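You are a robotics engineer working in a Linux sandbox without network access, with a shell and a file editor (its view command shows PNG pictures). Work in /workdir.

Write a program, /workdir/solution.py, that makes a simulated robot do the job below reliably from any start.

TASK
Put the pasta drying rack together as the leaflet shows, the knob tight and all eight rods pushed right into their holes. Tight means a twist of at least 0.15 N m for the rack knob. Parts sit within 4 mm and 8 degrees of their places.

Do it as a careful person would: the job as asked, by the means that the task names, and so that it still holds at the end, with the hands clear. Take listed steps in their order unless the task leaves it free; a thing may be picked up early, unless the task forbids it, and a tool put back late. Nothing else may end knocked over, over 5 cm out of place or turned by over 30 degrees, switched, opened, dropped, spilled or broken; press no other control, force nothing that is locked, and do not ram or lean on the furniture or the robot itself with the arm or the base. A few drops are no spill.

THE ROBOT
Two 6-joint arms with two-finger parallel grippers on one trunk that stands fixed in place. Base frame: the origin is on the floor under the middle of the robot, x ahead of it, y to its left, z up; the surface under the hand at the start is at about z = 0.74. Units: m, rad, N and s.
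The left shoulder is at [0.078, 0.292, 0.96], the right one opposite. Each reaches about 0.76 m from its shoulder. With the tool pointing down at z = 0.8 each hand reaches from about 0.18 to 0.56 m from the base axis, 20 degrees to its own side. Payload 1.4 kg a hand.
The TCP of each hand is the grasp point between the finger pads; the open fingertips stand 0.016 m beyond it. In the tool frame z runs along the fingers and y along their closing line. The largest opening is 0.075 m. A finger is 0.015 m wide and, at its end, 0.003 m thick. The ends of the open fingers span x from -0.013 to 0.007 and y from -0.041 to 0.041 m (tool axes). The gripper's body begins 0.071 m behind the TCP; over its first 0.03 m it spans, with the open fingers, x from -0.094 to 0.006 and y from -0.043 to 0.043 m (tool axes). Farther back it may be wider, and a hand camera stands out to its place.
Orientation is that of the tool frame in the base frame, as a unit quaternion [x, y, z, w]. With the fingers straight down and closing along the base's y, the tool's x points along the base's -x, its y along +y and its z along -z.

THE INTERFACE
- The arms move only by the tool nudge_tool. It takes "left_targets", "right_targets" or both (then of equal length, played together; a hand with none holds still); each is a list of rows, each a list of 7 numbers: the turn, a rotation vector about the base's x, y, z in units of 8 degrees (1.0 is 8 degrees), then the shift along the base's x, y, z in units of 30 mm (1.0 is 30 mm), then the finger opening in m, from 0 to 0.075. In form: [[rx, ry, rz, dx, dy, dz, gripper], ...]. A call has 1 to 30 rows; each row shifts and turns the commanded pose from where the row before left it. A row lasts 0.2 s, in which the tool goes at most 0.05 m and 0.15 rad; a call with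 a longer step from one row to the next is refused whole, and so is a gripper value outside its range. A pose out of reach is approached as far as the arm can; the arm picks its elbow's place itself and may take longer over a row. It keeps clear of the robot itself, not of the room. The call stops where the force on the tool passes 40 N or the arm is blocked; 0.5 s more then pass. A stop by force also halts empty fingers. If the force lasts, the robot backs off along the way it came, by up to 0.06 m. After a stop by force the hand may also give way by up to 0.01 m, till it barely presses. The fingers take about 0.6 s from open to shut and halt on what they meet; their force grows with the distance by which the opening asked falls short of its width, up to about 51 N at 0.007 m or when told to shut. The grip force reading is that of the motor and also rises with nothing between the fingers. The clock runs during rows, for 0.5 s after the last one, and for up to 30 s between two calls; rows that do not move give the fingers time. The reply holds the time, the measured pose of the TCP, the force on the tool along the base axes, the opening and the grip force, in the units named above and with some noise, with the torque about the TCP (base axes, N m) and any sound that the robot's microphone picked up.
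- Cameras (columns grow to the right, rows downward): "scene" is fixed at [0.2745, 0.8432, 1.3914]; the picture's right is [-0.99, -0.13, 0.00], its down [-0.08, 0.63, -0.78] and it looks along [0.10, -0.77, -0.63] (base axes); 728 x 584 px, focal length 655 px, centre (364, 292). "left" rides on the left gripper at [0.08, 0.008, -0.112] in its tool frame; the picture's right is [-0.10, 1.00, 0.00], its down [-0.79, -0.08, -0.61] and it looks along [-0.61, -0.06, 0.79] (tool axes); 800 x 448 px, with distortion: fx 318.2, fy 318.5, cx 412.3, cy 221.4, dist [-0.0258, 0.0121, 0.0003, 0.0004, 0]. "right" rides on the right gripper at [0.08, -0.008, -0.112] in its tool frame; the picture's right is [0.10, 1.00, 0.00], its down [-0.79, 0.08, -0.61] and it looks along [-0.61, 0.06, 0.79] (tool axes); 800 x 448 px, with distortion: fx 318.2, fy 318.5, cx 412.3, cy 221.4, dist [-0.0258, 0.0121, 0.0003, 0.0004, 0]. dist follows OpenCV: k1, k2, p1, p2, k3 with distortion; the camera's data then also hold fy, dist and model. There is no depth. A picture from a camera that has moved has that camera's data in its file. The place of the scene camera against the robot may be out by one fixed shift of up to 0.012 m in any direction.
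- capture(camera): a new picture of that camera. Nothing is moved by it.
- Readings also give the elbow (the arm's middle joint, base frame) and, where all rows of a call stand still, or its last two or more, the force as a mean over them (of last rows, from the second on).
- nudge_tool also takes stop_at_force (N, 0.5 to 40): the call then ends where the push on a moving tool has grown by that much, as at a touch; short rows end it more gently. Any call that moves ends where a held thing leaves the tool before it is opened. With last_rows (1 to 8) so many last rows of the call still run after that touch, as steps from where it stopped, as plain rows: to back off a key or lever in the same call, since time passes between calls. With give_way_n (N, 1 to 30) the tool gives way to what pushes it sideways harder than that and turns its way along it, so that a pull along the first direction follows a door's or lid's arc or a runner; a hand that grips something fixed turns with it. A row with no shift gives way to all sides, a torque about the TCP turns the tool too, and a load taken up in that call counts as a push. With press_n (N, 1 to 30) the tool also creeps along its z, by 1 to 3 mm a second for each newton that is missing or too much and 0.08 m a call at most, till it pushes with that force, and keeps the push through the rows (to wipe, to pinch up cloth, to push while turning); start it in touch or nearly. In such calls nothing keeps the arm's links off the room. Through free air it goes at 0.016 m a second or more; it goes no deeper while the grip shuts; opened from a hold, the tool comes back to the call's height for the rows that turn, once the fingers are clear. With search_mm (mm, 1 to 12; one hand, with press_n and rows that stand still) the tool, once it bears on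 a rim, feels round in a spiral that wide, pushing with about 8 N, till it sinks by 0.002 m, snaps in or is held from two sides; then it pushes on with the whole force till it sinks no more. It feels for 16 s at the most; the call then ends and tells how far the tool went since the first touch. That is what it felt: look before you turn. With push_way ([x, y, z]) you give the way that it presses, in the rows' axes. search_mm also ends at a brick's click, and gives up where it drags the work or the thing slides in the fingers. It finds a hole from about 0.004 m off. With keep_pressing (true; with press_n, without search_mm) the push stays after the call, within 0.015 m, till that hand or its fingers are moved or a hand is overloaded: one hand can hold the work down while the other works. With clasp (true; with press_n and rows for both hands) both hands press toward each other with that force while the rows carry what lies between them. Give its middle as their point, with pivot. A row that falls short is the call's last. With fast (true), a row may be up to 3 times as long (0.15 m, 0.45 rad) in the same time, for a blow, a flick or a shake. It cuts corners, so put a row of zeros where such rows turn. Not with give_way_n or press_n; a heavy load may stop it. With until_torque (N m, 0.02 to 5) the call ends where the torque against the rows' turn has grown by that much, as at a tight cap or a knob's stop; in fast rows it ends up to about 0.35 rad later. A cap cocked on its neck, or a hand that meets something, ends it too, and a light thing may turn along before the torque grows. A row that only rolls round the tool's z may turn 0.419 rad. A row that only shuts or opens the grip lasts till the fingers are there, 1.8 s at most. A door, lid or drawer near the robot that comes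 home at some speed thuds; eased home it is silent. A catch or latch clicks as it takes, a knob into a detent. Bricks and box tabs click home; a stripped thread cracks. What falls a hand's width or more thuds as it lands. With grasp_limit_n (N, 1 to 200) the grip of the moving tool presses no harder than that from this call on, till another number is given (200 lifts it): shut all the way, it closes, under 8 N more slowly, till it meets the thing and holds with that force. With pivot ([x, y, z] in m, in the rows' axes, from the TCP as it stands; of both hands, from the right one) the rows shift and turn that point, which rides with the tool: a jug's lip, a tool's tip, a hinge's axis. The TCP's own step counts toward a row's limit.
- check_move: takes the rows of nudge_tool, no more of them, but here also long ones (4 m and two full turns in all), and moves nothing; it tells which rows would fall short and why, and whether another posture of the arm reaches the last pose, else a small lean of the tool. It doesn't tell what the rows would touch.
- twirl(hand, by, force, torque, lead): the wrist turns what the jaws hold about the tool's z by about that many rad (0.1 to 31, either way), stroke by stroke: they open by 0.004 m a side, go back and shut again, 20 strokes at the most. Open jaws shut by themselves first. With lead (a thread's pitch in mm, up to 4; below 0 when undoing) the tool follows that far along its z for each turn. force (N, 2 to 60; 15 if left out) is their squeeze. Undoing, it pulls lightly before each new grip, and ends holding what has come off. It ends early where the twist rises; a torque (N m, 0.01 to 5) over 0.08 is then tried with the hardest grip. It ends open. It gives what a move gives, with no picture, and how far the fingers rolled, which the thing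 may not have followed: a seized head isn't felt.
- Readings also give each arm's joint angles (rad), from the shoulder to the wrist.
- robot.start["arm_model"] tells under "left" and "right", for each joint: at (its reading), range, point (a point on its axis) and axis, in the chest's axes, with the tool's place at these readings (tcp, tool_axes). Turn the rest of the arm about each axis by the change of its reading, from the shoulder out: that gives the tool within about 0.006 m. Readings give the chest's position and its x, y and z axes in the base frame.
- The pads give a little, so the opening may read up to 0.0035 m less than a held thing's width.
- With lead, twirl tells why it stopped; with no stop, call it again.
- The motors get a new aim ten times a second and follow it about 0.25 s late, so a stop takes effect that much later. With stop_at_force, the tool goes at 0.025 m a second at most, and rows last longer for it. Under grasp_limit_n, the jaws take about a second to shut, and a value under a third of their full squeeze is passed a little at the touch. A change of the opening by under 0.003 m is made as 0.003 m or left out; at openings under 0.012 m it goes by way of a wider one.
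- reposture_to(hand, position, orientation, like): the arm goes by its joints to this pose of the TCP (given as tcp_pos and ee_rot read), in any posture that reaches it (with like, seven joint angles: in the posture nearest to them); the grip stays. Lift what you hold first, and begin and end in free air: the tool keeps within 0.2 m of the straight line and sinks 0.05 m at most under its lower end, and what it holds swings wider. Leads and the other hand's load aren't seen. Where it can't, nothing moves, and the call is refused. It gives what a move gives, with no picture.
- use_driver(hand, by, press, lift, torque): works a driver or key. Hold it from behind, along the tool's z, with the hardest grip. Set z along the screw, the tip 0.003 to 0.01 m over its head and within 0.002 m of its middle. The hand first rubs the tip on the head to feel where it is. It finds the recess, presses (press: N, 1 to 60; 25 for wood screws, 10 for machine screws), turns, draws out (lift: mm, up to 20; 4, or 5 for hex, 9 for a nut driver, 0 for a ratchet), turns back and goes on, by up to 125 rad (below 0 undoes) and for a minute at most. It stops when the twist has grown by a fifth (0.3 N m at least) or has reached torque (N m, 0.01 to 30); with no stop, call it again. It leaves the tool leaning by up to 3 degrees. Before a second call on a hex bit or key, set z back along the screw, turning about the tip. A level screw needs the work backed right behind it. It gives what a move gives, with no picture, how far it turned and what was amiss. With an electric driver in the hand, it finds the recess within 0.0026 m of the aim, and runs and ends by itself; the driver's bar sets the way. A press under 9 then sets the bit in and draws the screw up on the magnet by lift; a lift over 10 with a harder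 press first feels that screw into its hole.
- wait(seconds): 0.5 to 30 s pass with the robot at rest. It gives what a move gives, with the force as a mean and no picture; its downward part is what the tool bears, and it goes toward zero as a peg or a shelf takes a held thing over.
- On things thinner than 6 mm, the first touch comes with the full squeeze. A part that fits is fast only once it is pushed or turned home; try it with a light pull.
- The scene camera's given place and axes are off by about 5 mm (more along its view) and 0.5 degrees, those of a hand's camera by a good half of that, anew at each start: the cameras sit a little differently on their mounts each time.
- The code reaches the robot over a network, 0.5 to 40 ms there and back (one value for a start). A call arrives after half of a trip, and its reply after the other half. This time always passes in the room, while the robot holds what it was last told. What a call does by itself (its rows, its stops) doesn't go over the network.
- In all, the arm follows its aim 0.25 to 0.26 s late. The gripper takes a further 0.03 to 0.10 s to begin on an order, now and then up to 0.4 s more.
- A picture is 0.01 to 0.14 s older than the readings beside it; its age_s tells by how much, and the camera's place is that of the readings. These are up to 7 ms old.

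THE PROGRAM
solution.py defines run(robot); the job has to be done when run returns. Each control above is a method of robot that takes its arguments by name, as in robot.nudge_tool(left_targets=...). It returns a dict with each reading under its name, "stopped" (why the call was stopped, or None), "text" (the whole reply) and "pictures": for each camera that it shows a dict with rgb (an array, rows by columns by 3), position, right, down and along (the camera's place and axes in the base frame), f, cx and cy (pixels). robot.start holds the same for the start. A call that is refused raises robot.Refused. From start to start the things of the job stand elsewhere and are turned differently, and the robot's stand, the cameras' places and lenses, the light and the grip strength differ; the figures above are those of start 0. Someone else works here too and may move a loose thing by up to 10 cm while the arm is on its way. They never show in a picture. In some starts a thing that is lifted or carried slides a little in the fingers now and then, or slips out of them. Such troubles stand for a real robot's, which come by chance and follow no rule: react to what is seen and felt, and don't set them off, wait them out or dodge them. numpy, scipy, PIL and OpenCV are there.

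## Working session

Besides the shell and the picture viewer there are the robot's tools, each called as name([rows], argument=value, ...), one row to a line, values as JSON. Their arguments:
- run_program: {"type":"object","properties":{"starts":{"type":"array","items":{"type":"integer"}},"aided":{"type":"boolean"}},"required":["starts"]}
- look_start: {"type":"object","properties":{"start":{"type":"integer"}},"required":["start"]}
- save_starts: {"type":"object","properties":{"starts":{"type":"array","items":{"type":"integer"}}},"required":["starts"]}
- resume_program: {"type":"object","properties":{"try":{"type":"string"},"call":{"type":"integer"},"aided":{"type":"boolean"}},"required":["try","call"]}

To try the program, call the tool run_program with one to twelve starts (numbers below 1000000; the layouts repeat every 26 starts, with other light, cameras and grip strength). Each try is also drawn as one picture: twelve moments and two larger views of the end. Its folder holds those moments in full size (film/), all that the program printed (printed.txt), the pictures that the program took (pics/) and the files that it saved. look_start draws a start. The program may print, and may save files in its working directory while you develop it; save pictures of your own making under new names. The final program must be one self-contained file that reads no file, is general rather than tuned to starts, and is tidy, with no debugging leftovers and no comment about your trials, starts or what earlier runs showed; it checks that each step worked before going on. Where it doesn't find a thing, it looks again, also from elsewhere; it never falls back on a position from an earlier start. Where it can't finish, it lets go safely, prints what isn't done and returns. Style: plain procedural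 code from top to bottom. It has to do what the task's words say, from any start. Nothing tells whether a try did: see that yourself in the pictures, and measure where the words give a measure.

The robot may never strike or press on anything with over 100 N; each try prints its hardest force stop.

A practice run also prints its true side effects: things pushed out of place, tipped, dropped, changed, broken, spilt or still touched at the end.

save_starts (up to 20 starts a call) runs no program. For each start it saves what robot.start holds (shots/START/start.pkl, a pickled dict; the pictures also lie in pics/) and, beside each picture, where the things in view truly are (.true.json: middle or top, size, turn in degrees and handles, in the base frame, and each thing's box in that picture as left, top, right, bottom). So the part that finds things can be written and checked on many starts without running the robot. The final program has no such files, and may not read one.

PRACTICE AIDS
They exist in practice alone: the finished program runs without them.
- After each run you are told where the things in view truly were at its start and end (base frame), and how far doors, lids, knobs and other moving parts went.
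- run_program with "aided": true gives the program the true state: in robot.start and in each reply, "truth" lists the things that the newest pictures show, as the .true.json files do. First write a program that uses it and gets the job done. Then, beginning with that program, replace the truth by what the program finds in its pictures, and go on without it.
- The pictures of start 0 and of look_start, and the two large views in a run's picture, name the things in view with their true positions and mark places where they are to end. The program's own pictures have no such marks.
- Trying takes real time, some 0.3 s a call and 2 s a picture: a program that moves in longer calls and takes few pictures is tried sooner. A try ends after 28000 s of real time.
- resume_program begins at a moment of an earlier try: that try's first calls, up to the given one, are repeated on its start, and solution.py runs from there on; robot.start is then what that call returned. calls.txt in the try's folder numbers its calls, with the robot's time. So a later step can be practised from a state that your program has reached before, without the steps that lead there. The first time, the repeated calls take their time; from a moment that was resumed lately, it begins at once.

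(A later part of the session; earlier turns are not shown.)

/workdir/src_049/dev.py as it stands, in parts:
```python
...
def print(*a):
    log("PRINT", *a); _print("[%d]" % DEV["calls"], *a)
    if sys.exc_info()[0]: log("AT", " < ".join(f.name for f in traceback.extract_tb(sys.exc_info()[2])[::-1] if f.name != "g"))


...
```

View /workdir/runs/056_start251/film.png

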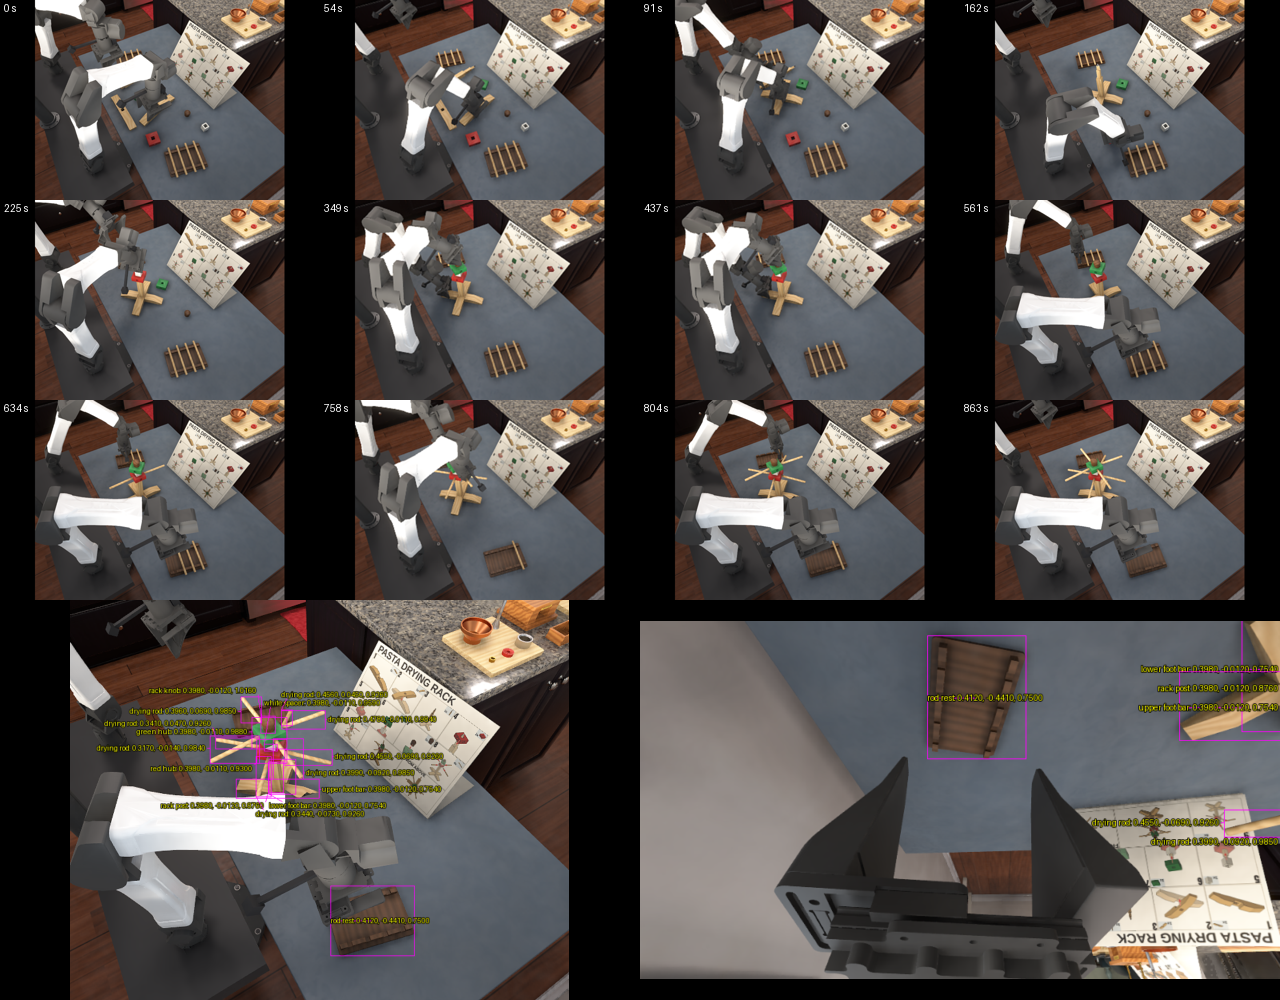

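```bash
cd /workdir && mkdir -p tmp && cat > tmp/lat.py <<'EOF'
import numpy as np,re,sys
txt=open(sys.argv[1]).read()
for line in txt.strip().split('\n'):
    if not line.strip(): continue
    s,rest=line.split(':',1)
    it=re.findall(r'([a-z ]+?) middle \[([^\]]+)\], turned (-?[\d.]+)',rest)
    it=[(n.strip(),np.array(eval(p)),float(a)) for n,p,a in it]
    hubs={n:(p,a) for n,p,a in it if 'hub' in n}
    out=[]
    for n,p,a in it:
        if n!='drying rod': continue
        h='red hub' if p[2]<0.95 else 'green hub'
        hp,ha=hubs[h]; d=(p-hp)*1000
        ang=np.degrees(np.arctan2(d[1],d[0])); da=(ang-ha+45)%90-45
        r=np.hypot(*d[:2])
        out.append((h[0],'%s r%.1f lat%+.1f yaw%+.0f z%+.0f'%(h[0].upper(),r,r*np.radians(da),(a-ha+45)%90-45,d[2])))
    print(s,' | '.join(o[1] for o in sorted(out,key=lambda o:o[0],reverse=True)))
EOF
cat > tmp/end056.txt <<'EOF'
229: red hub middle [0.404, 0.01, 0.93], turned 45.0 degrees; green hub middle [0.404, 0.01, 0.988], turned 90.0 degrees; drying rod middle [0.347, -0.047, 0.926], turned 44.0 degrees; drying rod middle [0.461, -0.048, 0.926], turned 134.0 degrees; drying rod middle [0.485, 0.012, 0.984], turned -178.0 degrees; drying rod middle [0.404, 0.091, 0.984], turned -90.0 degrees; drying rod middle [0.459, 0.07, 0.926], turned 48.0 degrees; drying rod middle [0.347, 0.066, 0.926], turned 136.0 degrees; drying rod middle [0.323, 0.012, 0.985], turned 178.0 degrees; drying rod middle [0.404, -0.071, 0.985], turned -91.0 degrees
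231: red hub middle [0.42, 0.002, 0.93], turned -45.0 degrees; green hub middle [0.42, 0.001, 0.988], turned 1.0 degrees; drying rod middle [0.418, 0.082, 0.985], turned 91.0 degrees; drying rod middle [0.501, 0.005, 0.984], turned 2.0 degrees; drying rod middle [0.361, -0.054, 0.926], turned -137.0 degrees; drying rod middle [0.475, -0.058, 0.926], turned 132.0 degrees; drying rod middle [0.477, 0.059, 0.926], turned -135.0 degrees; drying rod middle [0.362, 0.058, 0.926], turned -44.0 degrees; drying rod middle [0.34, -0.003, 0.984], turned 4.0 degrees; drying rod middle [0.422, -0.079, 0.985], turned 92.0 degrees
234: red hub middle [0.391, -0.003, 0.93], turned -134.0 degrees; green hub middle [0.391, -0.003, 0.988], turned -179.0 degrees; drying rod middle [0.337, -0.063, 0.926], turned -132.0 degrees; drying rod middle [0.448, -0.061, 0.926], turned 134.0 degrees; drying rod middle [0.472, 0.0, 0.984], turned -178.0 degrees; drying rod middle [0.389, 0.078, 0.984], turned -89.0 degrees; drying rod middle [0.449, 0.054, 0.926], turned 44.0 degrees; drying rod middle [0.333, 0.054, 0.926], turned 135.0 degrees; drying rod middle [0.31, -0.005, 0.984], turned -178.0 degrees; drying rod middle [0.392, -0.084, 0.985], turned -90.0 degrees
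238: red hub middle [0.424, 0.012, 0.93], turned 46.0 degrees; green hub middle [0.424, 0.012, 0.988], turned -179.0 degrees; drying rod middle [0.369, -0.049, 0.926], turned -131.0 degrees; drying rod middle [0.48, -0.047, 0.926], turned -47.0 degrees; drying rod middle [0.504, 0.011, 0.984], turned -1.0 degrees; drying rod middle [0.423, 0.093, 0.985], turned 91.0 degrees; drying rod middle [0.482, 0.068, 0.926], turned -137.0 degrees; drying rod middle [0.364, 0.067, 0.926], turned -42.0 degrees; drying rod middle [0.343, 0.01, 0.984], turned 1.0 degrees; drying rod middle [0.423, -0.069, 0.985], turned 89.0 degrees
240: red hub middle [0.422, 0.019, 0.93], turned -134.0 degrees; green hub middle [0.422, 0.02, 0.988], turned -179.0 degrees; drying rod middle [0.365, -0.038, 0.926], turned 45.0 degrees; drying rod middle [0.479, -0.038, 0.926], turned 135.0 degrees; drying rod middle [0.503, 0.023, 0.984], turned -177.0 degrees; drying rod middle [0.423, 0.1, 0.985], turned -90.0 degrees; drying rod middle [0.477, 0.08, 0.926], turned -131.0 degrees; drying rod middle [0.367, 0.079, 0.926], turned -48.0 degrees; drying rod middle [0.341, 0.016, 0.984], turned 3.0 degrees; drying rod middle [0.423, -0.061, 0.985], turned 90.0 degrees
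251: red hub middle [0.398, -0.011, 0.93], turned 47.0 degrees; green hub middle [0.398, -0.011, 0.988], turned 2.0 degrees; drying rod middle [0.344, -0.073, 0.926], turned -130.0 degrees; drying rod middle [0.455, -0.069, 0.926], turned -46.0 degrees; drying rod middle [0.478, -0.011, 0.984], turned 0.0 degrees; drying rod middle [0.396, 0.069, 0.985], turned 91.0 degrees; drying rod middle [0.456, 0.045, 0.926], turned -137.0 degrees; drying rod middle [0.341, 0.047, 0.926], turned -47.0 degrees; drying rod middle [0.317, -0.014, 0.984], turned 2.0 degrees; drying rod middle [0.399, -0.092, 0.985], turned 90.0 degrees
EOF
python3 tmp/lat.py tmp/end056.txt; sed -n '/---- the rods/,$p' src/task.py
```

```text
229 R r80.6 lat-0.0 yaw-1 z-4 | R r81.3 lat-0.7 yaw-1 z-4 | R r81.4 lat+3.5 yaw+3 z-4 | R r79.9 lat+0.7 yaw+1 z-4 | G r81.0 lat+2.0 yaw+2 z-4 | G r81.0 lat+0.0 yaw+0 z-4 | G r81.0 lat-2.0 yaw-2 z-3 | G r81.0 lat+0.0 yaw-1 z-3
231 R r81.3 lat-2.1 yaw-2 z-4 | R r81.4 lat-3.5 yaw-3 z-4 | R r80.6 lat+0.0 yaw+0 z-4 | R r80.6 lat+1.4 yaw+1 z-4 | G r81.0 lat+0.6 yaw+0 z-3 | G r81.1 lat+2.6 yaw+1 z-4 | G r80.1 lat+2.6 yaw+3 z-4 | G r80.0 lat+0.6 yaw+1 z-3
234 R r80.7 lat+2.8 yaw+2 z-4 | R r81.3 lat-2.1 yaw-2 z-4 | R r81.3 lat-2.1 yaw-2 z-4 | R r81.3 lat-0.7 yaw-1 z-4 | G r81.1 lat+1.6 yaw+1 z-4 | G r81.0 lat+0.6 yaw+0 z-4 | G r81.0 lat+0.6 yaw+1 z-4 | G r81.0 lat-0.4 yaw-1 z-3
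238 R r82.1 lat+2.8 yaw+3 z-4 | R r81.3 lat-3.5 yaw-3 z-4 | R r80.6 lat-2.8 yaw-3 z-4 | R r81.4 lat+2.1 yaw+2 z-4 | G r80.0 lat-2.4 yaw-2 z-4 | G r81.0 lat-0.4 yaw+0 z-3 | G r81.0 lat+0.6 yaw+0 z-4 | G r81.0 lat-2.4 yaw-2 z-3
240 R r80.6 lat-1.4 yaw-1 z-4 | R r80.6 lat-1.4 yaw-1 z-4 | R r82.1 lat+2.8 yaw+3 z-4 | R r81.4 lat-5.0 yaw-4 z-4 | G r81.1 lat+1.6 yaw+2 z-4 | G r80.0 lat-2.4 yaw-1 z-3 | G r81.1 lat+2.6 yaw+2 z-4 | G r81.0 lat-0.4 yaw-1 z-3
251 R r82.2 lat+2.8 yaw+3 z-4 | R r81.3 lat-3.5 yaw-3 z-4 | R r80.6 lat-4.2 yaw-4 z-4 | R r81.3 lat-3.5 yaw-4 z-4 | G r80.0 lat-2.8 yaw-2 z-4 | G r80.0 lat-0.8 yaw-1 z-3 | G r81.1 lat+0.2 yaw+0 z-4 | G r81.0 lat-1.8 yaw-2 z-3
# ---------------------------------------------------------------- the rods

def opposite(hole):
    return hole[0], (hole[1] + 2) % 4


def turn_needed(hole):
    """The clockwise angle that would bring a hole, or the one opposite, to face left."""
    out = -hole_pose(hole, 0)[:3, 2]
    return (np.arctan2(out[1], out[0]) - np.pi / 2 + 0.22) % np.pi - 0.22


def open_holes():
    """The holes still to be filled or pushed home, of the red hub first."""
    holes = [[(hub, side) for side in range(4) if (hub, side) not in WORLD["home"]] for hub in (RED, GREEN)]
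    return holes[0] or holes[1]


def mouth_of(hole):
    """The middle of a hole's opening, with z pointing in."""
    return hole_pose(hole, 0) @ pose([0, 0, ROD_HALF])


def tip_in(rod, hole):
    """Where a rod's tip lies in a hole: across it, both ways, and in depth."""
    T, mouth = where(rod), mouth_of(hole)
    return apply(inv(mouth), T[:3, 3] + ROD_HALF * np.sign(T[:3, 2] @ mouth[:3, 2]) * T[:3, 2])


def choose_rod(hand):
    """The rod that a hand holds already or can best take to its hole; one that lies in the way of the foot goes first."""
    options = []
    for rod in sorted(set(RODS) - set(WORLD["holes"].values()) - set(WORLD["chosen"].values())):
        if carrier(rod):
            cost = -100 if carrier(rod) == hand else 100
        else:
            cost = min(plan_transfer(rod, rod_job(rod, hand))[0], 20) - 10 * SIDE[hand] * np.clip(where(rod)[1, 3] - where(RED)[1, 3], -0.1, 0.1)
            cost -= 30 * (clearance(rod, where(rod), foot_boxes(12)) < 0.005 and can_take(rod, obstacles([rod])))
        options.append((cost, rod))
    return min(options)[1]


def retake_rod(hand, hole):
    """Takes hold of a rod that sits in its hole."""
    rod = WORLD["holes"][hole]
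    relabel(rod, where(rod) @ pose(R=rx(np.pi * (where(rod)[:3, 2] @ hole_pose(hole, 0)[:3, 2] < 0))))
    job = rod_job(rod, hand)
    costs, poses = grasp_costs(hand, rod, where(rod) @ symmetries(rod)[:36], job["way"] / 2, job["boxes"])
    best = np.argmin(costs + grasps(rod)[1])
    relabel(rod, poses[best])
    take_hold(hand, rod, grasps(rod)[0][best])
    take_over(hand, rod)
    del WORLD["holes"][hole]
    WORLD["home"] = WORLD["home"] - {hole}
    return rod


def sight_tip(rod, hole):
    """Measures a held rod's tip and the hole ahead of it, which show between the fingers; returns how well the rack agrees with the picture."""
    pic, hub = picture(carrier(rod)), hole[0]
    agreed = max(check_hold(rod, [hub, POST, LOWER, UPPER], pic))
    mouth, T = mouth_of(hole), where(rod)
    if agreed > AGREES and tip_in(rod, hole)[2] < 0.001:
        face = project(pic, apply(inv(camera_state(pic)[0]) @ mouth, ring(0.009, 0, count=24)))[None]
        colour, light = pic["maps"]["loose " + SHAPES[hub]["colour"]], np.log(pic["smooth"] + 4).mean(2)
        light -= np.average(lookup(light, face), weights=lookup(colour, face) + 1e-6)
        dark = ramp(light, -0.25, -0.85)
        paint = colour * (1 - dark)
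        wood = cv2.dilate(pic["maps"]["loose wood"] * ramp(light, -0.2, 0.3), np.ones((3, 3))) * (1 - dark - paint)
        loosen(hub, [0.0004, 0.0004, 0.0002, 0, 0, 0.015])
        measure_arc(pic, hub, apply(mouth, 0.001 * UP), mouth[:3, 2], dark, paint)
        measure_arc(pic, rod, apply(T, (ROD_HALF - 0.001) * UP), T[:3, 2], wood, dark + paint)
    return agreed


def push_pair():
    """Pushes two rods into opposite holes at once, so that each holds the rack against the other. Later tries aim a little to one side."""
    pair, aside = WORLD["pair"], dict.fromkeys(SIDE, np.zeros(2))

    def aim(hand, depth):
        T = hole_pose(pair[hand], depth) @ pose([*aside[hand] * (depth < 0.005), 0])
        return tool_for(rods[hand], nearest_turn(rods[hand], T))

    def depth_of(hand):
        return tip_in(rods[hand], pair[hand])[2]

    def look_at_tips(hands):
        if max(sight_tip(rods[hand], pair[hand]) for hand in hands) < AGREES:
            raise Setback("the rack is not where it was")

    def push(force):
        paths = {hand: reached(hand, [aim(hand, depth_of(hand) + 0.001)] * 3) for hand in SIDE}
        follow(paths, False, {hand: np.append(force * hole_pose(pair[hand], 0)[:3, 2], np.zeros(3)) for hand in SIDE})

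    rods = {hand: carried(hand)[0] for hand in SIDE if carried(hand)}
    outside = list(rods)
    shake_rack(0.002, 0.003)
    for hand in outside:
        carry(rods[hand], rod_job(rods[hand], hand), [pair[hand][0], POST])
        sight_tip(rods[hand], pair[hand])
    rods.update({hand: retake_rod(hand, pair[hand]) for hand in SIDE if hand not in outside})
    for attempt in range(6):
        if outside:
            aside.update({hand: WORLD["chance"].uniform(-1, 1, 2) * 0.0015 * (attempt + WORLD["failures"] > 1) for hand in outside})
            follow({hand: straight_rows(hand, aim(hand, -0.007), 0.2) for hand in outside}, not attempt)
            shake_rack(0.001 * attempt, 0.002 + 0.003 * attempt)
            for _ in range(2):
                look_at_tips(outside)
                settle({hand: (aim(hand, -0.005), apply(THINGS[rods[hand]]["T"], ROD_HALF * UP),
                               allowing(0.0005, 0.0015, 0.02, hole_pose(pair[hand], 0)[:3, 2])) for hand in outside})
            for depth in (0.004, 0.01):
                follow({hand: straight_rows(hand, aim(hand, depth), 0.1) for hand in outside}, False)
        for force in (2, 4, 6, 8, 9, 2):
            push(force)
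        if depth_of("left") + depth_of("right") > 2 * HOLE_DEPTH - 0.006:
            break
        shake_rack(0.005, 0.015)
        look_at_tips(SIDE)
        outside = [hand for hand in SIDE if depth_of(hand) < 0.008]
        follow({hand: [true_joints(hand)] * 2 for hand in SIDE}, False)
    else:
        raise Setback("a rod does not go into the %s" % pair["left"][0])
    for hand, rod in rods.items():
        if slipped_out(rod):
            raise Setback("a rod has slipped out of the fingers")
    for hand, rod in rods.items():
        ARMS[hand]["opening"] = approach_opening(rod)
        sit_in(rod, pair[hand], HOLE_DEPTH, 0.0007)
    WORLD["chosen"], WORLD["home"] = {}, WORLD["home"] | set(pair.values())
    play({hand: [ARMS[hand]["aim"]] for hand in SIDE})
    back_off(SIDE)
    shake_rack(0.004, 0.006)
    check_rods([rod for hand, rod in rods.items() if unseen(hand, [rod])])


def sit_in(rod, hole, depth, doubt):
    """From now on a rod counts as sitting in a hole, where it may droop a little."""
    middle = mouth_of(hole) @ pose([0, 0, depth / 2])
    T = displaced(middle, np.append(np.zeros(3), 0.05 * np.cross(middle[:3, 2], UP))) @ pose([0, 0, depth / 2 - ROD_HALF])
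    put(rod, inv(where(hole[0])) @ T, np.zeros(6), hole[0])
    loosen(rod, [0.0003, 0.0003, doubt, 0.02, 0.02, 0], middle)
    WORLD["holes"][hole] = rod


def unseen(camera, rods):
    """Measures rods in their holes, and returns those that the camera does not show there."""
    return [rod for rod, score in zip(rods, look(camera, [*rods, RED, GREEN, POST])) if score < AGREES]


def standing_out():
    """The holes whose rods have been pushed home but do not look it."""
    return {hole for hole in WORLD["home"] if tip_in(WORLD["holes"][hole], hole)[2] < HOLE_DEPTH - 0.0025}


def check_rods(lost):
    """Looks from more places at the rods that have not been seen in their holes or that stand out, and notes which still do."""
    for view, camera in enumerate(["scene", *SIDE, *SIDE]):
        rods = sorted({*lost, *(WORLD["holes"][hole] for hole in standing_out())})
        if not rods:
            break
        if camera in SIDE:
            stand_back(OTHER[camera])
            watch(camera, rods, where(rods[view % len(rods)])[:3, 3], anew=view > 2)
        for hole, rod in WORLD["holes"].items():
            if rod in lost:
                sit_in(rod, hole, HOLE_DEPTH - 0.001, 0.001 * (2 + view))
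        lost = [rod for rod in unseen(camera, rods) if rod in lost]
    for rod in lost:
        forget(rod)
    WORLD["home"] = WORLD["home"] - standing_out()
    if lost:
        raise Setback("a rod is not in its hole")


def work_on_rods():
    """Does one step towards filling the next two holes: turns the rack, fetches a rod, or pushes the pair home."""
    hole = min(open_holes(), key=turn_needed)
    held = [name for hand in SIDE for name in carried(hand)]
    if turn_needed(hole) > (0.45 if held else 0.2):
        WORLD["chosen"] = {}
        return move_aside(held[0]) if held else turn_rack(turn_needed(hole))
    hole = hole if hole_pose(hole, 0)[1, 2] < 0 else opposite(hole)
    WORLD["pair"] = {"left": hole, "right": opposite(hole)}
    for hand in SIDE:
        if WORLD["pair"][hand] in WORLD["holes"]:
            WORLD["chosen"].pop(hand, None)
        elif WORLD["chosen"].get(hand) not in loose() + held:
            WORLD["chosen"][hand] = choose_rod(hand)
    for name in held:
        if name not in WORLD["chosen"].values() or not ready(name):
            return move_aside(name)
    waiting = [rod for rod in WORLD["chosen"].values() if rod not in held]
    return fetch(waiting[0]) if waiting else push_pair()


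def inspect():
    """Looks the finished rack over from both sides."""
    doubtful = set(RODS)
    for hole, rod in WORLD["holes"].items():
        sit_in(rod, hole, HOLE_DEPTH, 0.002)
    for hand in SIDE:
        stand_back(OTHER[hand])
        watch(hand, RODS, where(SPACER)[:3, 3] + [0, 0.05 * SIDE[hand], 0])
        doubtful &= set(unseen(hand, RODS))
    check_rods(sorted(doubtful))
    WORLD["inspected"] = not open_holes()


# ---------------------------------------------------------------- the whole job

MOST_IDLE_STEPS = 30


def search_on_rack(pic):
    """Looks whether the part that is due, or a rod, has come to rest on the rack itself."""
    due = [name for name in STACK if name not in WORLD["rack"]]
    if due and due[0] in missing() and due[0] != LOWER:
        name = due[0]
        tries = [try_place(pic, name, shifted(seat(name), height * UP), [0.002, 0.002, 0.004, 0.05, 0.05, 0.1])
                 for height in np.arange(0, RIMS[name][0] + OVER_RIM, 0.007)]
        score, T = max(tries, key=lambda found: found[0])
        if score > 0.72:
            put(name, T, [0.002, 0.002, 0.003, 0.03, 0.03, 0.05])
            measure(pic, [name] + WORLD["rack"])
    for hole in product((RED, GREEN), range(4)) if WORLD["pair"] else ():
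        rods = [name for name in missing() if name in RODS]
        if rods and hole not in WORLD["holes"]:
            tries = [try_place(pic, rods[0], hole_pose(hole, depth), [0.003, 0.004, 0.004, 0.06, 0.06, 0.06]) for depth in (0.01, 0.018)]
            if max(score for score, _ in tries) > 0.75:
                sit_in(rods[0], hole, 0.012, 0.004)
                measure(pic, [rods[0], hole[0]])


def search_rack(pic):
    """Looks for the rack near the place where a picture does not show it."""
    T = where(LOWER)
    places = [place for place in likely_places(pic, LOWER, lying(LOWER)[0], 4) if np.linalg.norm(place[:2] - T[:2, 3]) < 0.13]
    turns = np.arange(4 if WORLD["holes"] else 2 if UPPER in WORLD["rack"] else 1) * np.pi / 2
    shake_rack(0.006, 0.003)
    relocate_rack(pic, [T] + [pose([x, y, T[2, 3]], rz(yaw + extra)) for x, y, yaw in places for extra in turns])


def take_stock(pic):
    """Measures everything in a picture, and looks for the parts that are missing or that it does not show where they were."""
    scores = measure(pic, [name for name in known() if not carrier(name)])
    if np.mean([scores[name] for name in WORLD["rack"] if name in scores] or [1]) < 0.45:
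        search_rack(pic)
    nudged = [name for name in loose() if scores.get(name, 1) < AGREES]
    for name in nudged:
        loosen(name, [0.004, 0.004, 0, 0, 0, 0.04])
    again = measure(pic, nudged, 0.75)
    doubtful = {name: THINGS.pop(name) for name in nudged if scores[name] < 0.45 and again.get(name, 1) < 0.75}
    if WORLD["rack"]:
        search_on_rack(pic)
    search_missing(pic, True)
    THINGS.update({name: thing for name, thing in doubtful.items() if name not in THINGS and not overlaps(name, thing["T"])})


def find_missing():
    """Looks for lost parts from ever other places."""
    for index, hand in product(range(len(OVERVIEWS)), SIDE):
        T = overview_pose(hand, index)
        if missing() and gaps(hand, reached(hand, T), OPEN, obstacles(carried(hand)), load_balls(hand)) > 0.02:
            stand_back(OTHER[hand])
            travel(hand, T)
            take_stock(picture(hand))
            if missing():
                take_stock(picture("scene"))
    if missing():
        raise Setback("not found: %s" % ", ".join(missing()))


def get_clear():
    """After a setback, frees each hand from what it touches; a part that it still holds stays in it."""
    for hand in SIDE:
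        for name in carried(hand):
            if slipped_out(name):
                forget(name)
        near = gaps(hand, true_joints(hand), ARMS[hand]["width"], obstacles(carried(hand)), load_balls(hand)) < 0.012
        if near and carried(hand):
            go_straight(hand, shifted(tool_pose(hand), way_out(carried(hand)[0])), 0.2, False)
        elif near:
            grip(hand, min(OPEN, ARMS[hand]["width"] + 0.02))
            back_off([hand])
    if WORLD["rack"]:
        shake_rack(0.008, 0.004)
    for hand in SIDE:
        take_stock(picture(hand))


def next_step():
    """Does the next thing that the job needs."""
    take_stock(picture("scene"))
    find_missing()
    due = [name for name in STACK if name not in WORLD["rack"]]
    held = [name for hand in SIDE for name in carried(hand)]
    if due:
        name = due[0]
        first = (blockers() or out_of_reach_later()) if name in (LOWER, UPPER) and not held else []
        if held and held[0] != name:
            move_aside(held[0])
        elif name != LOWER and not held and seated(name):
            join_rack(name)
        elif first:
            move_aside(first[0]) if can_take(first[0], obstacles(first[:1])) else make_way(first[0])
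        elif ready(name):
            lay_lower_bar() if name == LOWER else fit_on(name)
        else:
            fetch(name)
    elif not WORLD["tight"]:
        tighten()
    elif open_holes():
        work_on_rods()
    else:
        inspect()


def give_up():
    """Puts down what the hands hold and says what is not done."""
    for hand in SIDE:
        try:
            get_clear()
            for name in carried(hand):
                move_aside(name)
        except (Setback, WORLD["robot"].Refused) as trouble:
            print("While putting things down:", trouble)
    left = ["the %s is not in place" % name for name in STACK if name not in WORLD["rack"]]
    left += ["the knob is not tight"] * (not WORLD["tight"]) + ["%d rods are not home" % (8 - len(WORLD["home"]))] * (len(WORLD["home"]) < 8)
    print("Not done:", "; ".join(left) or "the last look over the rack")


def run(robot):
    begin(robot)
    work(robot)


def work(robot):
    most_done, idle, shaken = 0, 0, False
    while not WORLD["inspected"] and idle < MOST_IDLE_STEPS:
        try:
            if WORLD["site"] is None:
                survey()
                choose_site()
            if shaken:
                get_clear()
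            next_step()
            shaken = False
        except (Setback, robot.Refused) as trouble:
            print("Setback:", trouble)
            shaken, WORLD["failures"] = True, WORLD["failures"] + 1
        done, idle = len(WORLD["rack"]) + len(WORLD["home"]) + WORLD["tight"], idle + 1
        if done > most_done:
            most_done, idle, WORLD["failures"] = done, 0, 0
    if WORLD["inspected"]:
        print("The rack is together, its knob tight and its eight rods home.")
    else:
        give_up()
    for hand in SIDE:
        try:
            stand_back(hand)
        except (Setback, robot.Refused) as trouble:
            print("While standing back:", trouble)
```

```bash
cd /workdir && head -c 1500 shots/0/pics/*scene.true.json; echo; wc -l src/*.py; cat build.sh; cat src/dev.py
```

```text
{"time_s": 0.0, "things": [{"name": "lower foot bar", "centre": [0.451, 0.032, 0.754], "size": [0.24, 0.04, 0.028], "yaw": -89.0, "tilt": 0, "foot_top_z": [0.74, 0.768], "box": [281, 232, 333, 333]}, {"name": "upper foot bar", "centre": [0.254, -0.001, 0.754], "size": [0.24, 0.04, 0.028], "yaw": 103.0, "tilt": 0, "foot_top_z": [0.74, 0.768], "box": [410, 230, 464, 330]}, {"name": "rack post", "centre": [0.493, 0.236, 0.753], "size": [0.026, 0.026, 0.27], "yaw": -76.0, "tilt": 90, "foot_top_z": [0.74, 0.766], "box": [145, 345, 350, 382]}, {"name": "red hub", "centre": [0.571, 0.059, 0.752], "size": [0.059, 0.059, 0.024], "yaw": -180.0, "tilt": 0, "foot_top_z": [0.74, 0.764], "box": [204, 261, 253, 299]}, {"name": "white spacer", "centre": [0.557, -0.266, 0.757], "size": [0.028, 0.028, 0.034], "yaw": 160.0, "tilt": 0, "foot_top_z": [0.74, 0.774], "box": [273, 163, 294, 188]}, {"name": "green hub", "centre": [0.369, 0.117, 0.752], "size": [0.059, 0.059, 0.024], "yaw":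 152.0, "tilt": 0, "foot_top_z": [0.74, 0.764], "box": [325, 292, 381, 340]}, {"name": "drying rod", "centre": [0.384, 0.4, 0.759], "size": [0.14, 0.01, 0.01], "yaw": -77.0, "tilt": 5, "foot_top_z": [0.754, 0.764], "box": [300, 424, 313, 533]}, {"name": "drying rod", "centre": [0.425, 0.41, 0.759], "size": [0.14, 0.01, 0.01], "yaw": -77.0, "tilt": 5, "foot_top_z": [0.754, 0.764], "box": [263, 426, 273, 537]}, {"name": "drying rod", "centre": [0.466, 0.42, 0.759], "size": [0.14, 0.01, 0.01], "yaw": -77.0, "tilt": 5, 
   454 src/belief.py
   168 src/dev.py
   200 src/finding.py
   467 src/handling.py
    12 src/head.py
   162 src/kin.py
   136 src/looking.py
   329 src/motion.py
   159 src/shapes.py
   636 src/task.py
   147 src/vision.py
    14 src/x1.py
     8 src/x2.py
    31 src/x3.py
    16 src/x4.py
    18 src/x5.py
     8 src/x6.py
  2965 total
#!/bin/bash
# build.sh            final program
# build.sh dev [ck]   with logging, optionally resuming from a checkpoint
cd /workdir/src; cat head.py kin.py shapes.py vision.py belief.py finding.py motion.py looking.py handling.py task.py > ../solution.py
if [ "$1" = dev ]; then cat dev.py >> ../solution.py; echo "RESUME = '${2:+/workdir/runs/$2}'" >> ../solution.py; [ -n "$3" ] && cat $3.py >> ../solution.py; fi
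python3 -m py_compile ../solution.py && wc -l ../solution.py


# ================================================================ development only
import pickle, time, os, sys, json, traceback
np.set_printoptions(precision=2, suppress=True, linewidth=200)
DEV = {"calls": 0, "t": 0.0, "pics": 0, "log": None, "t0": time.time()}
SHORT = {LOWER: "LO", UPPER: "UP", POST: "PO", RED: "RE", SPACER: "SP", GREEN: "GR", KNOB: "KN", **{r: "r%d" % (i + 1) for i, r in enumerate(RODS)}}


def log(*a):
    if DEV["log"] is None:
        DEV["log"] = open("log.txt", "w")
    DEV["log"].write("[%d %.0fs|%.0f] " % (DEV["calls"], DEV["t"], time.time() - DEV["t0"]) + " ".join(map(str, a)) + "\n"); DEV["log"].flush()


_print = print
def print(*a):
    log("PRINT", *a); _print("[%d]" % DEV["calls"], *a)
    if sys.exc_info()[0]: log("AT", " < ".join(f.name for f in traceback.extract_tb(sys.exc_info()[2])[::-1] if f.name != "g"))


def show(T):
    return "%s %s" % ((T[:3, 3] * 1e3).round(1), np.degrees(turn_vector(T)).round(1))


class Counted:
    def __init__(self, robot):
        self.robot, self.start, self.Refused = robot, robot.start, robot.Refused

    def __getattr__(self, name):
        def call(**kw):
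            reply = getattr(self.robot, name)(**kw)
            DEV["calls"] += 1
            DEV["t"] = reply.get("t", DEV["t"])
            DEV["reply"] = reply
            if "truth" in reply:
                DEV["truth"] = reply["truth"]
                if name == "capture":
                    open("truth.jsonl", "a").write(json.dumps([DEV["calls"], reply["truth"]]) + "\n")
            if reply.get("stopped"):
                log("STOPPED", name, reply["stopped"])
            extra = [l for l in reply["text"].split("\n") if not l.startswith(("t:", "left_", "right_", "chest", "left joints", "right joints"))]
            if extra and name != "capture":
                log("TEXT", name, " | ".join(extra)[:400])
            return reply
        return call


def overlay(pic, names, tag):
    im = cv2.resize(pic["rgb"], None, fx=1.5, fy=1.5, interpolation=cv2.INTER_CUBIC)
    for S in view_of(pic, names).values():
        for u, v in S["uv"]:
            cv2.circle(im, (int(round((u * 1.5 + .25) * 4)), int(round((v * 1.5 + .25) * 4))), 4, (0, 255, 255), -1, cv2.LINE_AA, 2)
    os.makedirs("ov", exist_ok=True)
    cv2.imwrite("ov/%03d_%s%s.jpg" % (DEV["calls"], pic["camera"], tag), im[..., ::-1], [cv2.IMWRITE_JPEG_QUALITY, 85])


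def checkpoint(tag=""):
    os.makedirs("ck", exist_ok=True)
    start = {"pictures": {c: {k: (v if k != "rgb" else np.zeros(v.shape[:2] + (0,))) for k, v in p.items()} for c, p in WORLD["robot"].start["pictures"].items()}}
    pickle.dump((ARMS, THINGS, {k: v for k, v in WORLD.items() if k != "robot"}, start), open("ck/%03d%s.pkl" % (DEV["calls"], tag), "wb"))


def resume(robot, path):
    arms, things, world, start = pickle.load(open(path, "rb"))
    begin(robot) if "left" in robot.start.get("pictures", {}) else None
    ARMS.update(arms); THINGS.clear(); THINGS.update(things); WORLD.update(world)
    WORLD["robot"] = robot
    robot.start = start
    DEV["calls"] = int(os.path.basename(path).split("_")[0].split(".")[0])


def held_note():
    out = []
    for hand in SIDE:
        for n in carried(hand):
            if n in SEAT and SEAT[n][0] in WORLD["rack"] and off_seat(n)[0] < 0.02:
                s = step_between(nearest_turn(n, seat(n)), where(n))
                out.append("%s %s %s" % (SHORT[n], (1e3 * s[:3]).round(1), np.degrees(s[3:]).round(1)))
            if n in RODS and hand in WORLD["pair"] and np.linalg.norm(tip_in(n, WORLD["pair"][hand])) < 0.04:
                out.append("%s %s" % (SHORT[n], (1e3 * tip_in(n, WORLD["pair"][hand])).round(1)))
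    return " ".join(out)


_measure = measure
def measure(pic, names, need=0.62):
    if not os.path.exists("ck/%03d_m.pkl" % DEV["calls"]): checkpoint("_m")
    before = {n: inv(camera_state(pic)[0]) @ where(n) for n in names}
    scores = _measure(pic, names, need)
    C = inv(camera_state(pic)[0])
    log("  see", pic["camera"], " ".join("%s %.2f/%.1f" % (SHORT[n], s, 1e3 * np.linalg.norm((C @ where(n) - before[n])[:3, 3])) for n, s in scores.items()), "|", held_note())
    overlay(pic, known(), "")
    return scores


_follow = follow
def follow(paths, free=True, pushes=None, fingers_first=False, **options):
    if time.time() - DEV["t0"] > DEV.get("limit", 3500) + 100:
        log("ABORT"); raise Abort()
    reply = _follow(paths, free, pushes, fingers_first, **options)
    if not free or held_note():
        log("  move", *["%s miss %s F%s M%.2f w%.1f" % (h, (1e3 * (tool_pose(h) - stand_pose(h) @ forward(h, Q[-1]))[:3, 3]).round(1), reply[h + "_wrist_force"], reply[h + "_moment"][2], 1e3 * ARMS[h]["width"]) for h, Q in paths.items()], "|", held_note())
    return reply


def brief(a):
    if isinstance(a, str): return SHORT.get(a, a)
    if isinstance(a, np.ndarray) and a.shape == (4, 4): return show(a)
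    if isinstance(a, (float, bool, tuple)) or isinstance(a, np.ndarray) and a.size <= 6: return str(a)
    return ""


def logged(name, after=None):
    f = globals()[name]
    def g(*a, **k):
        if not after: log(name.upper(), *map(brief, a))
        r = f(*a, **k)
        if after: log(" ", name, after(r, *a))
        return r
    globals()[name] = g


for _n in "survey pick take_hold set_down move_aside draw_in make_way fit_on tighten turn_rack push_pair retake_rod inspect get_clear join_rack forget give_up".split(): logged(_n)
logged("choose_site", lambda r: show(WORLD["site"]) + str(WORLD["table"]) + "".join("\n    %s trim %s off %s" % (h, 1e3 * ARMS[h]["errors"][TRIM], 1e3 * ARMS[h]["errors"][OFFSET]) for h in SIDE))
logged("sight_tip", lambda r, rod, hole: "%s %.2f %s" % (SHORT[rod], r, (1e3 * tip_in(rod, hole)).round(1)))
logged("check_knob", lambda r, h: round(r * 1e3, 1))
logged("search_in_hand", lambda r, p, n, s: (r, show(THINGS[n]["T"])))
def rod_report():
    out = []
    for hole, rod in WORLD["holes"].items():
        t = [x["centre"] for x in DEV.get("truth", []) if x["name"] == "drying rod"]
        hub = [x["centre"] for x in DEV.get("truth", []) if x["name"] == hole[0]]
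        s = "%s %.1f off %.1f" % (SHORT[rod], 1e3 * tip_in(rod, hole)[2], 1e3 * np.linalg.norm((where(rod) - hole_pose(hole, HOLE_DEPTH))[:3, 3]))
        if t and hub:
            d = np.array(min(t, key=lambda c: np.linalg.norm(c - where(rod)[:3, 3]))) - hub[0]
            s += " (true r %.1f z %.0f)" % (1e3 * np.hypot(d[0], d[1]), 1e3 * d[2])
        out.append(s)
    return " | ".join(out)
logged("check_rods", lambda r, rods: rod_report())
logged("relocate_rack", lambda r, p, poses: (r, len(poses), show(where(LOWER))))
logged("seated", lambda r, n: (SHORT[n], r, np.round(np.multiply(off_seat(n), [1e3, 1e3, 57]), 1).tolist()))
logged("enter", lambda r, n, T: SHORT[n] + " " + show(T))
logged("grip", lambda r, h, o: "%s %.1f" % (h, 1e3 * ARMS[h]["width"]))

class Abort(Exception): pass


_next_step = next_step
def next_step():
    checkpoint(); log("STEP")
    if time.time() - DEV["t0"] > DEV.get("limit", 3500) or WORLD["failures"] > DEV.get("fails", 4):
        log("ABORT"); raise Abort()
    _next_step()


def run(robot):
    robot = Counted(robot)
    try:
        DEV["t0"] = time.time()
        if RESUME: resume(robot, "/workdir/runs/" + [r for r in RESUME.replace("/workdir/runs/", "").split(",") if r.split("/")[0].split("_")[1] == os.getcwd().split("_")[-1]][0])
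        else: begin(robot)
        work(robot)
        log("END"); checkpoint()
        if "truth" in DEV: picture("scene")
    except Abort:
        if "truth" in DEV: picture("scene")
    except Exception:
        log(traceback.format_exc()); raise
```

```bash
cd /workdir && for f in runs/*/truth.jsonl; do d=$(dirname $f); echo -n "$d:$(wc -l < $f):$(grep -c 'END' $d/log.txt) "; done; echo; du -sh runs; df -h /workdir | tail -1
```

```text
runs/034_start15:675:1 runs/034_start7:707:1 runs/035_start0:162:0 runs/035_start1:138:0 runs/035_start2:164:0 runs/035_start3:149:0 runs/039_start0:45:0 runs/040_start0:93:0 runs/041_start0:69:0 runs/042_start3:69:0 runs/043_start3:27:0 runs/044_start13:21:0 runs/044_start15:26:0 runs/044_start19:28:0 runs/044_start20:21:0 runs/044_start31:21:0 runs/044_start33:16:0 runs/044_start39:21:0 runs/044_start45:20:0 runs/044_start46:21:0 runs/044_start47:18:0 runs/044_start7:16:0 runs/044_start9:21:0 runs/045_start10:357:1 runs/045_start13:189:1 runs/045_start15:209:1 runs/045_start19:105:0 runs/045_start20:216:1 runs/045_start21:202:1 runs/045_start39:228:0 runs/045_start4:224:0 runs/045_start5:226:0 runs/045_start6:198:0 runs/045_start8:197:1 runs/045_start9:211:0 
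18G	runs
/dev/vda        252G   20G   63G  24% /
```

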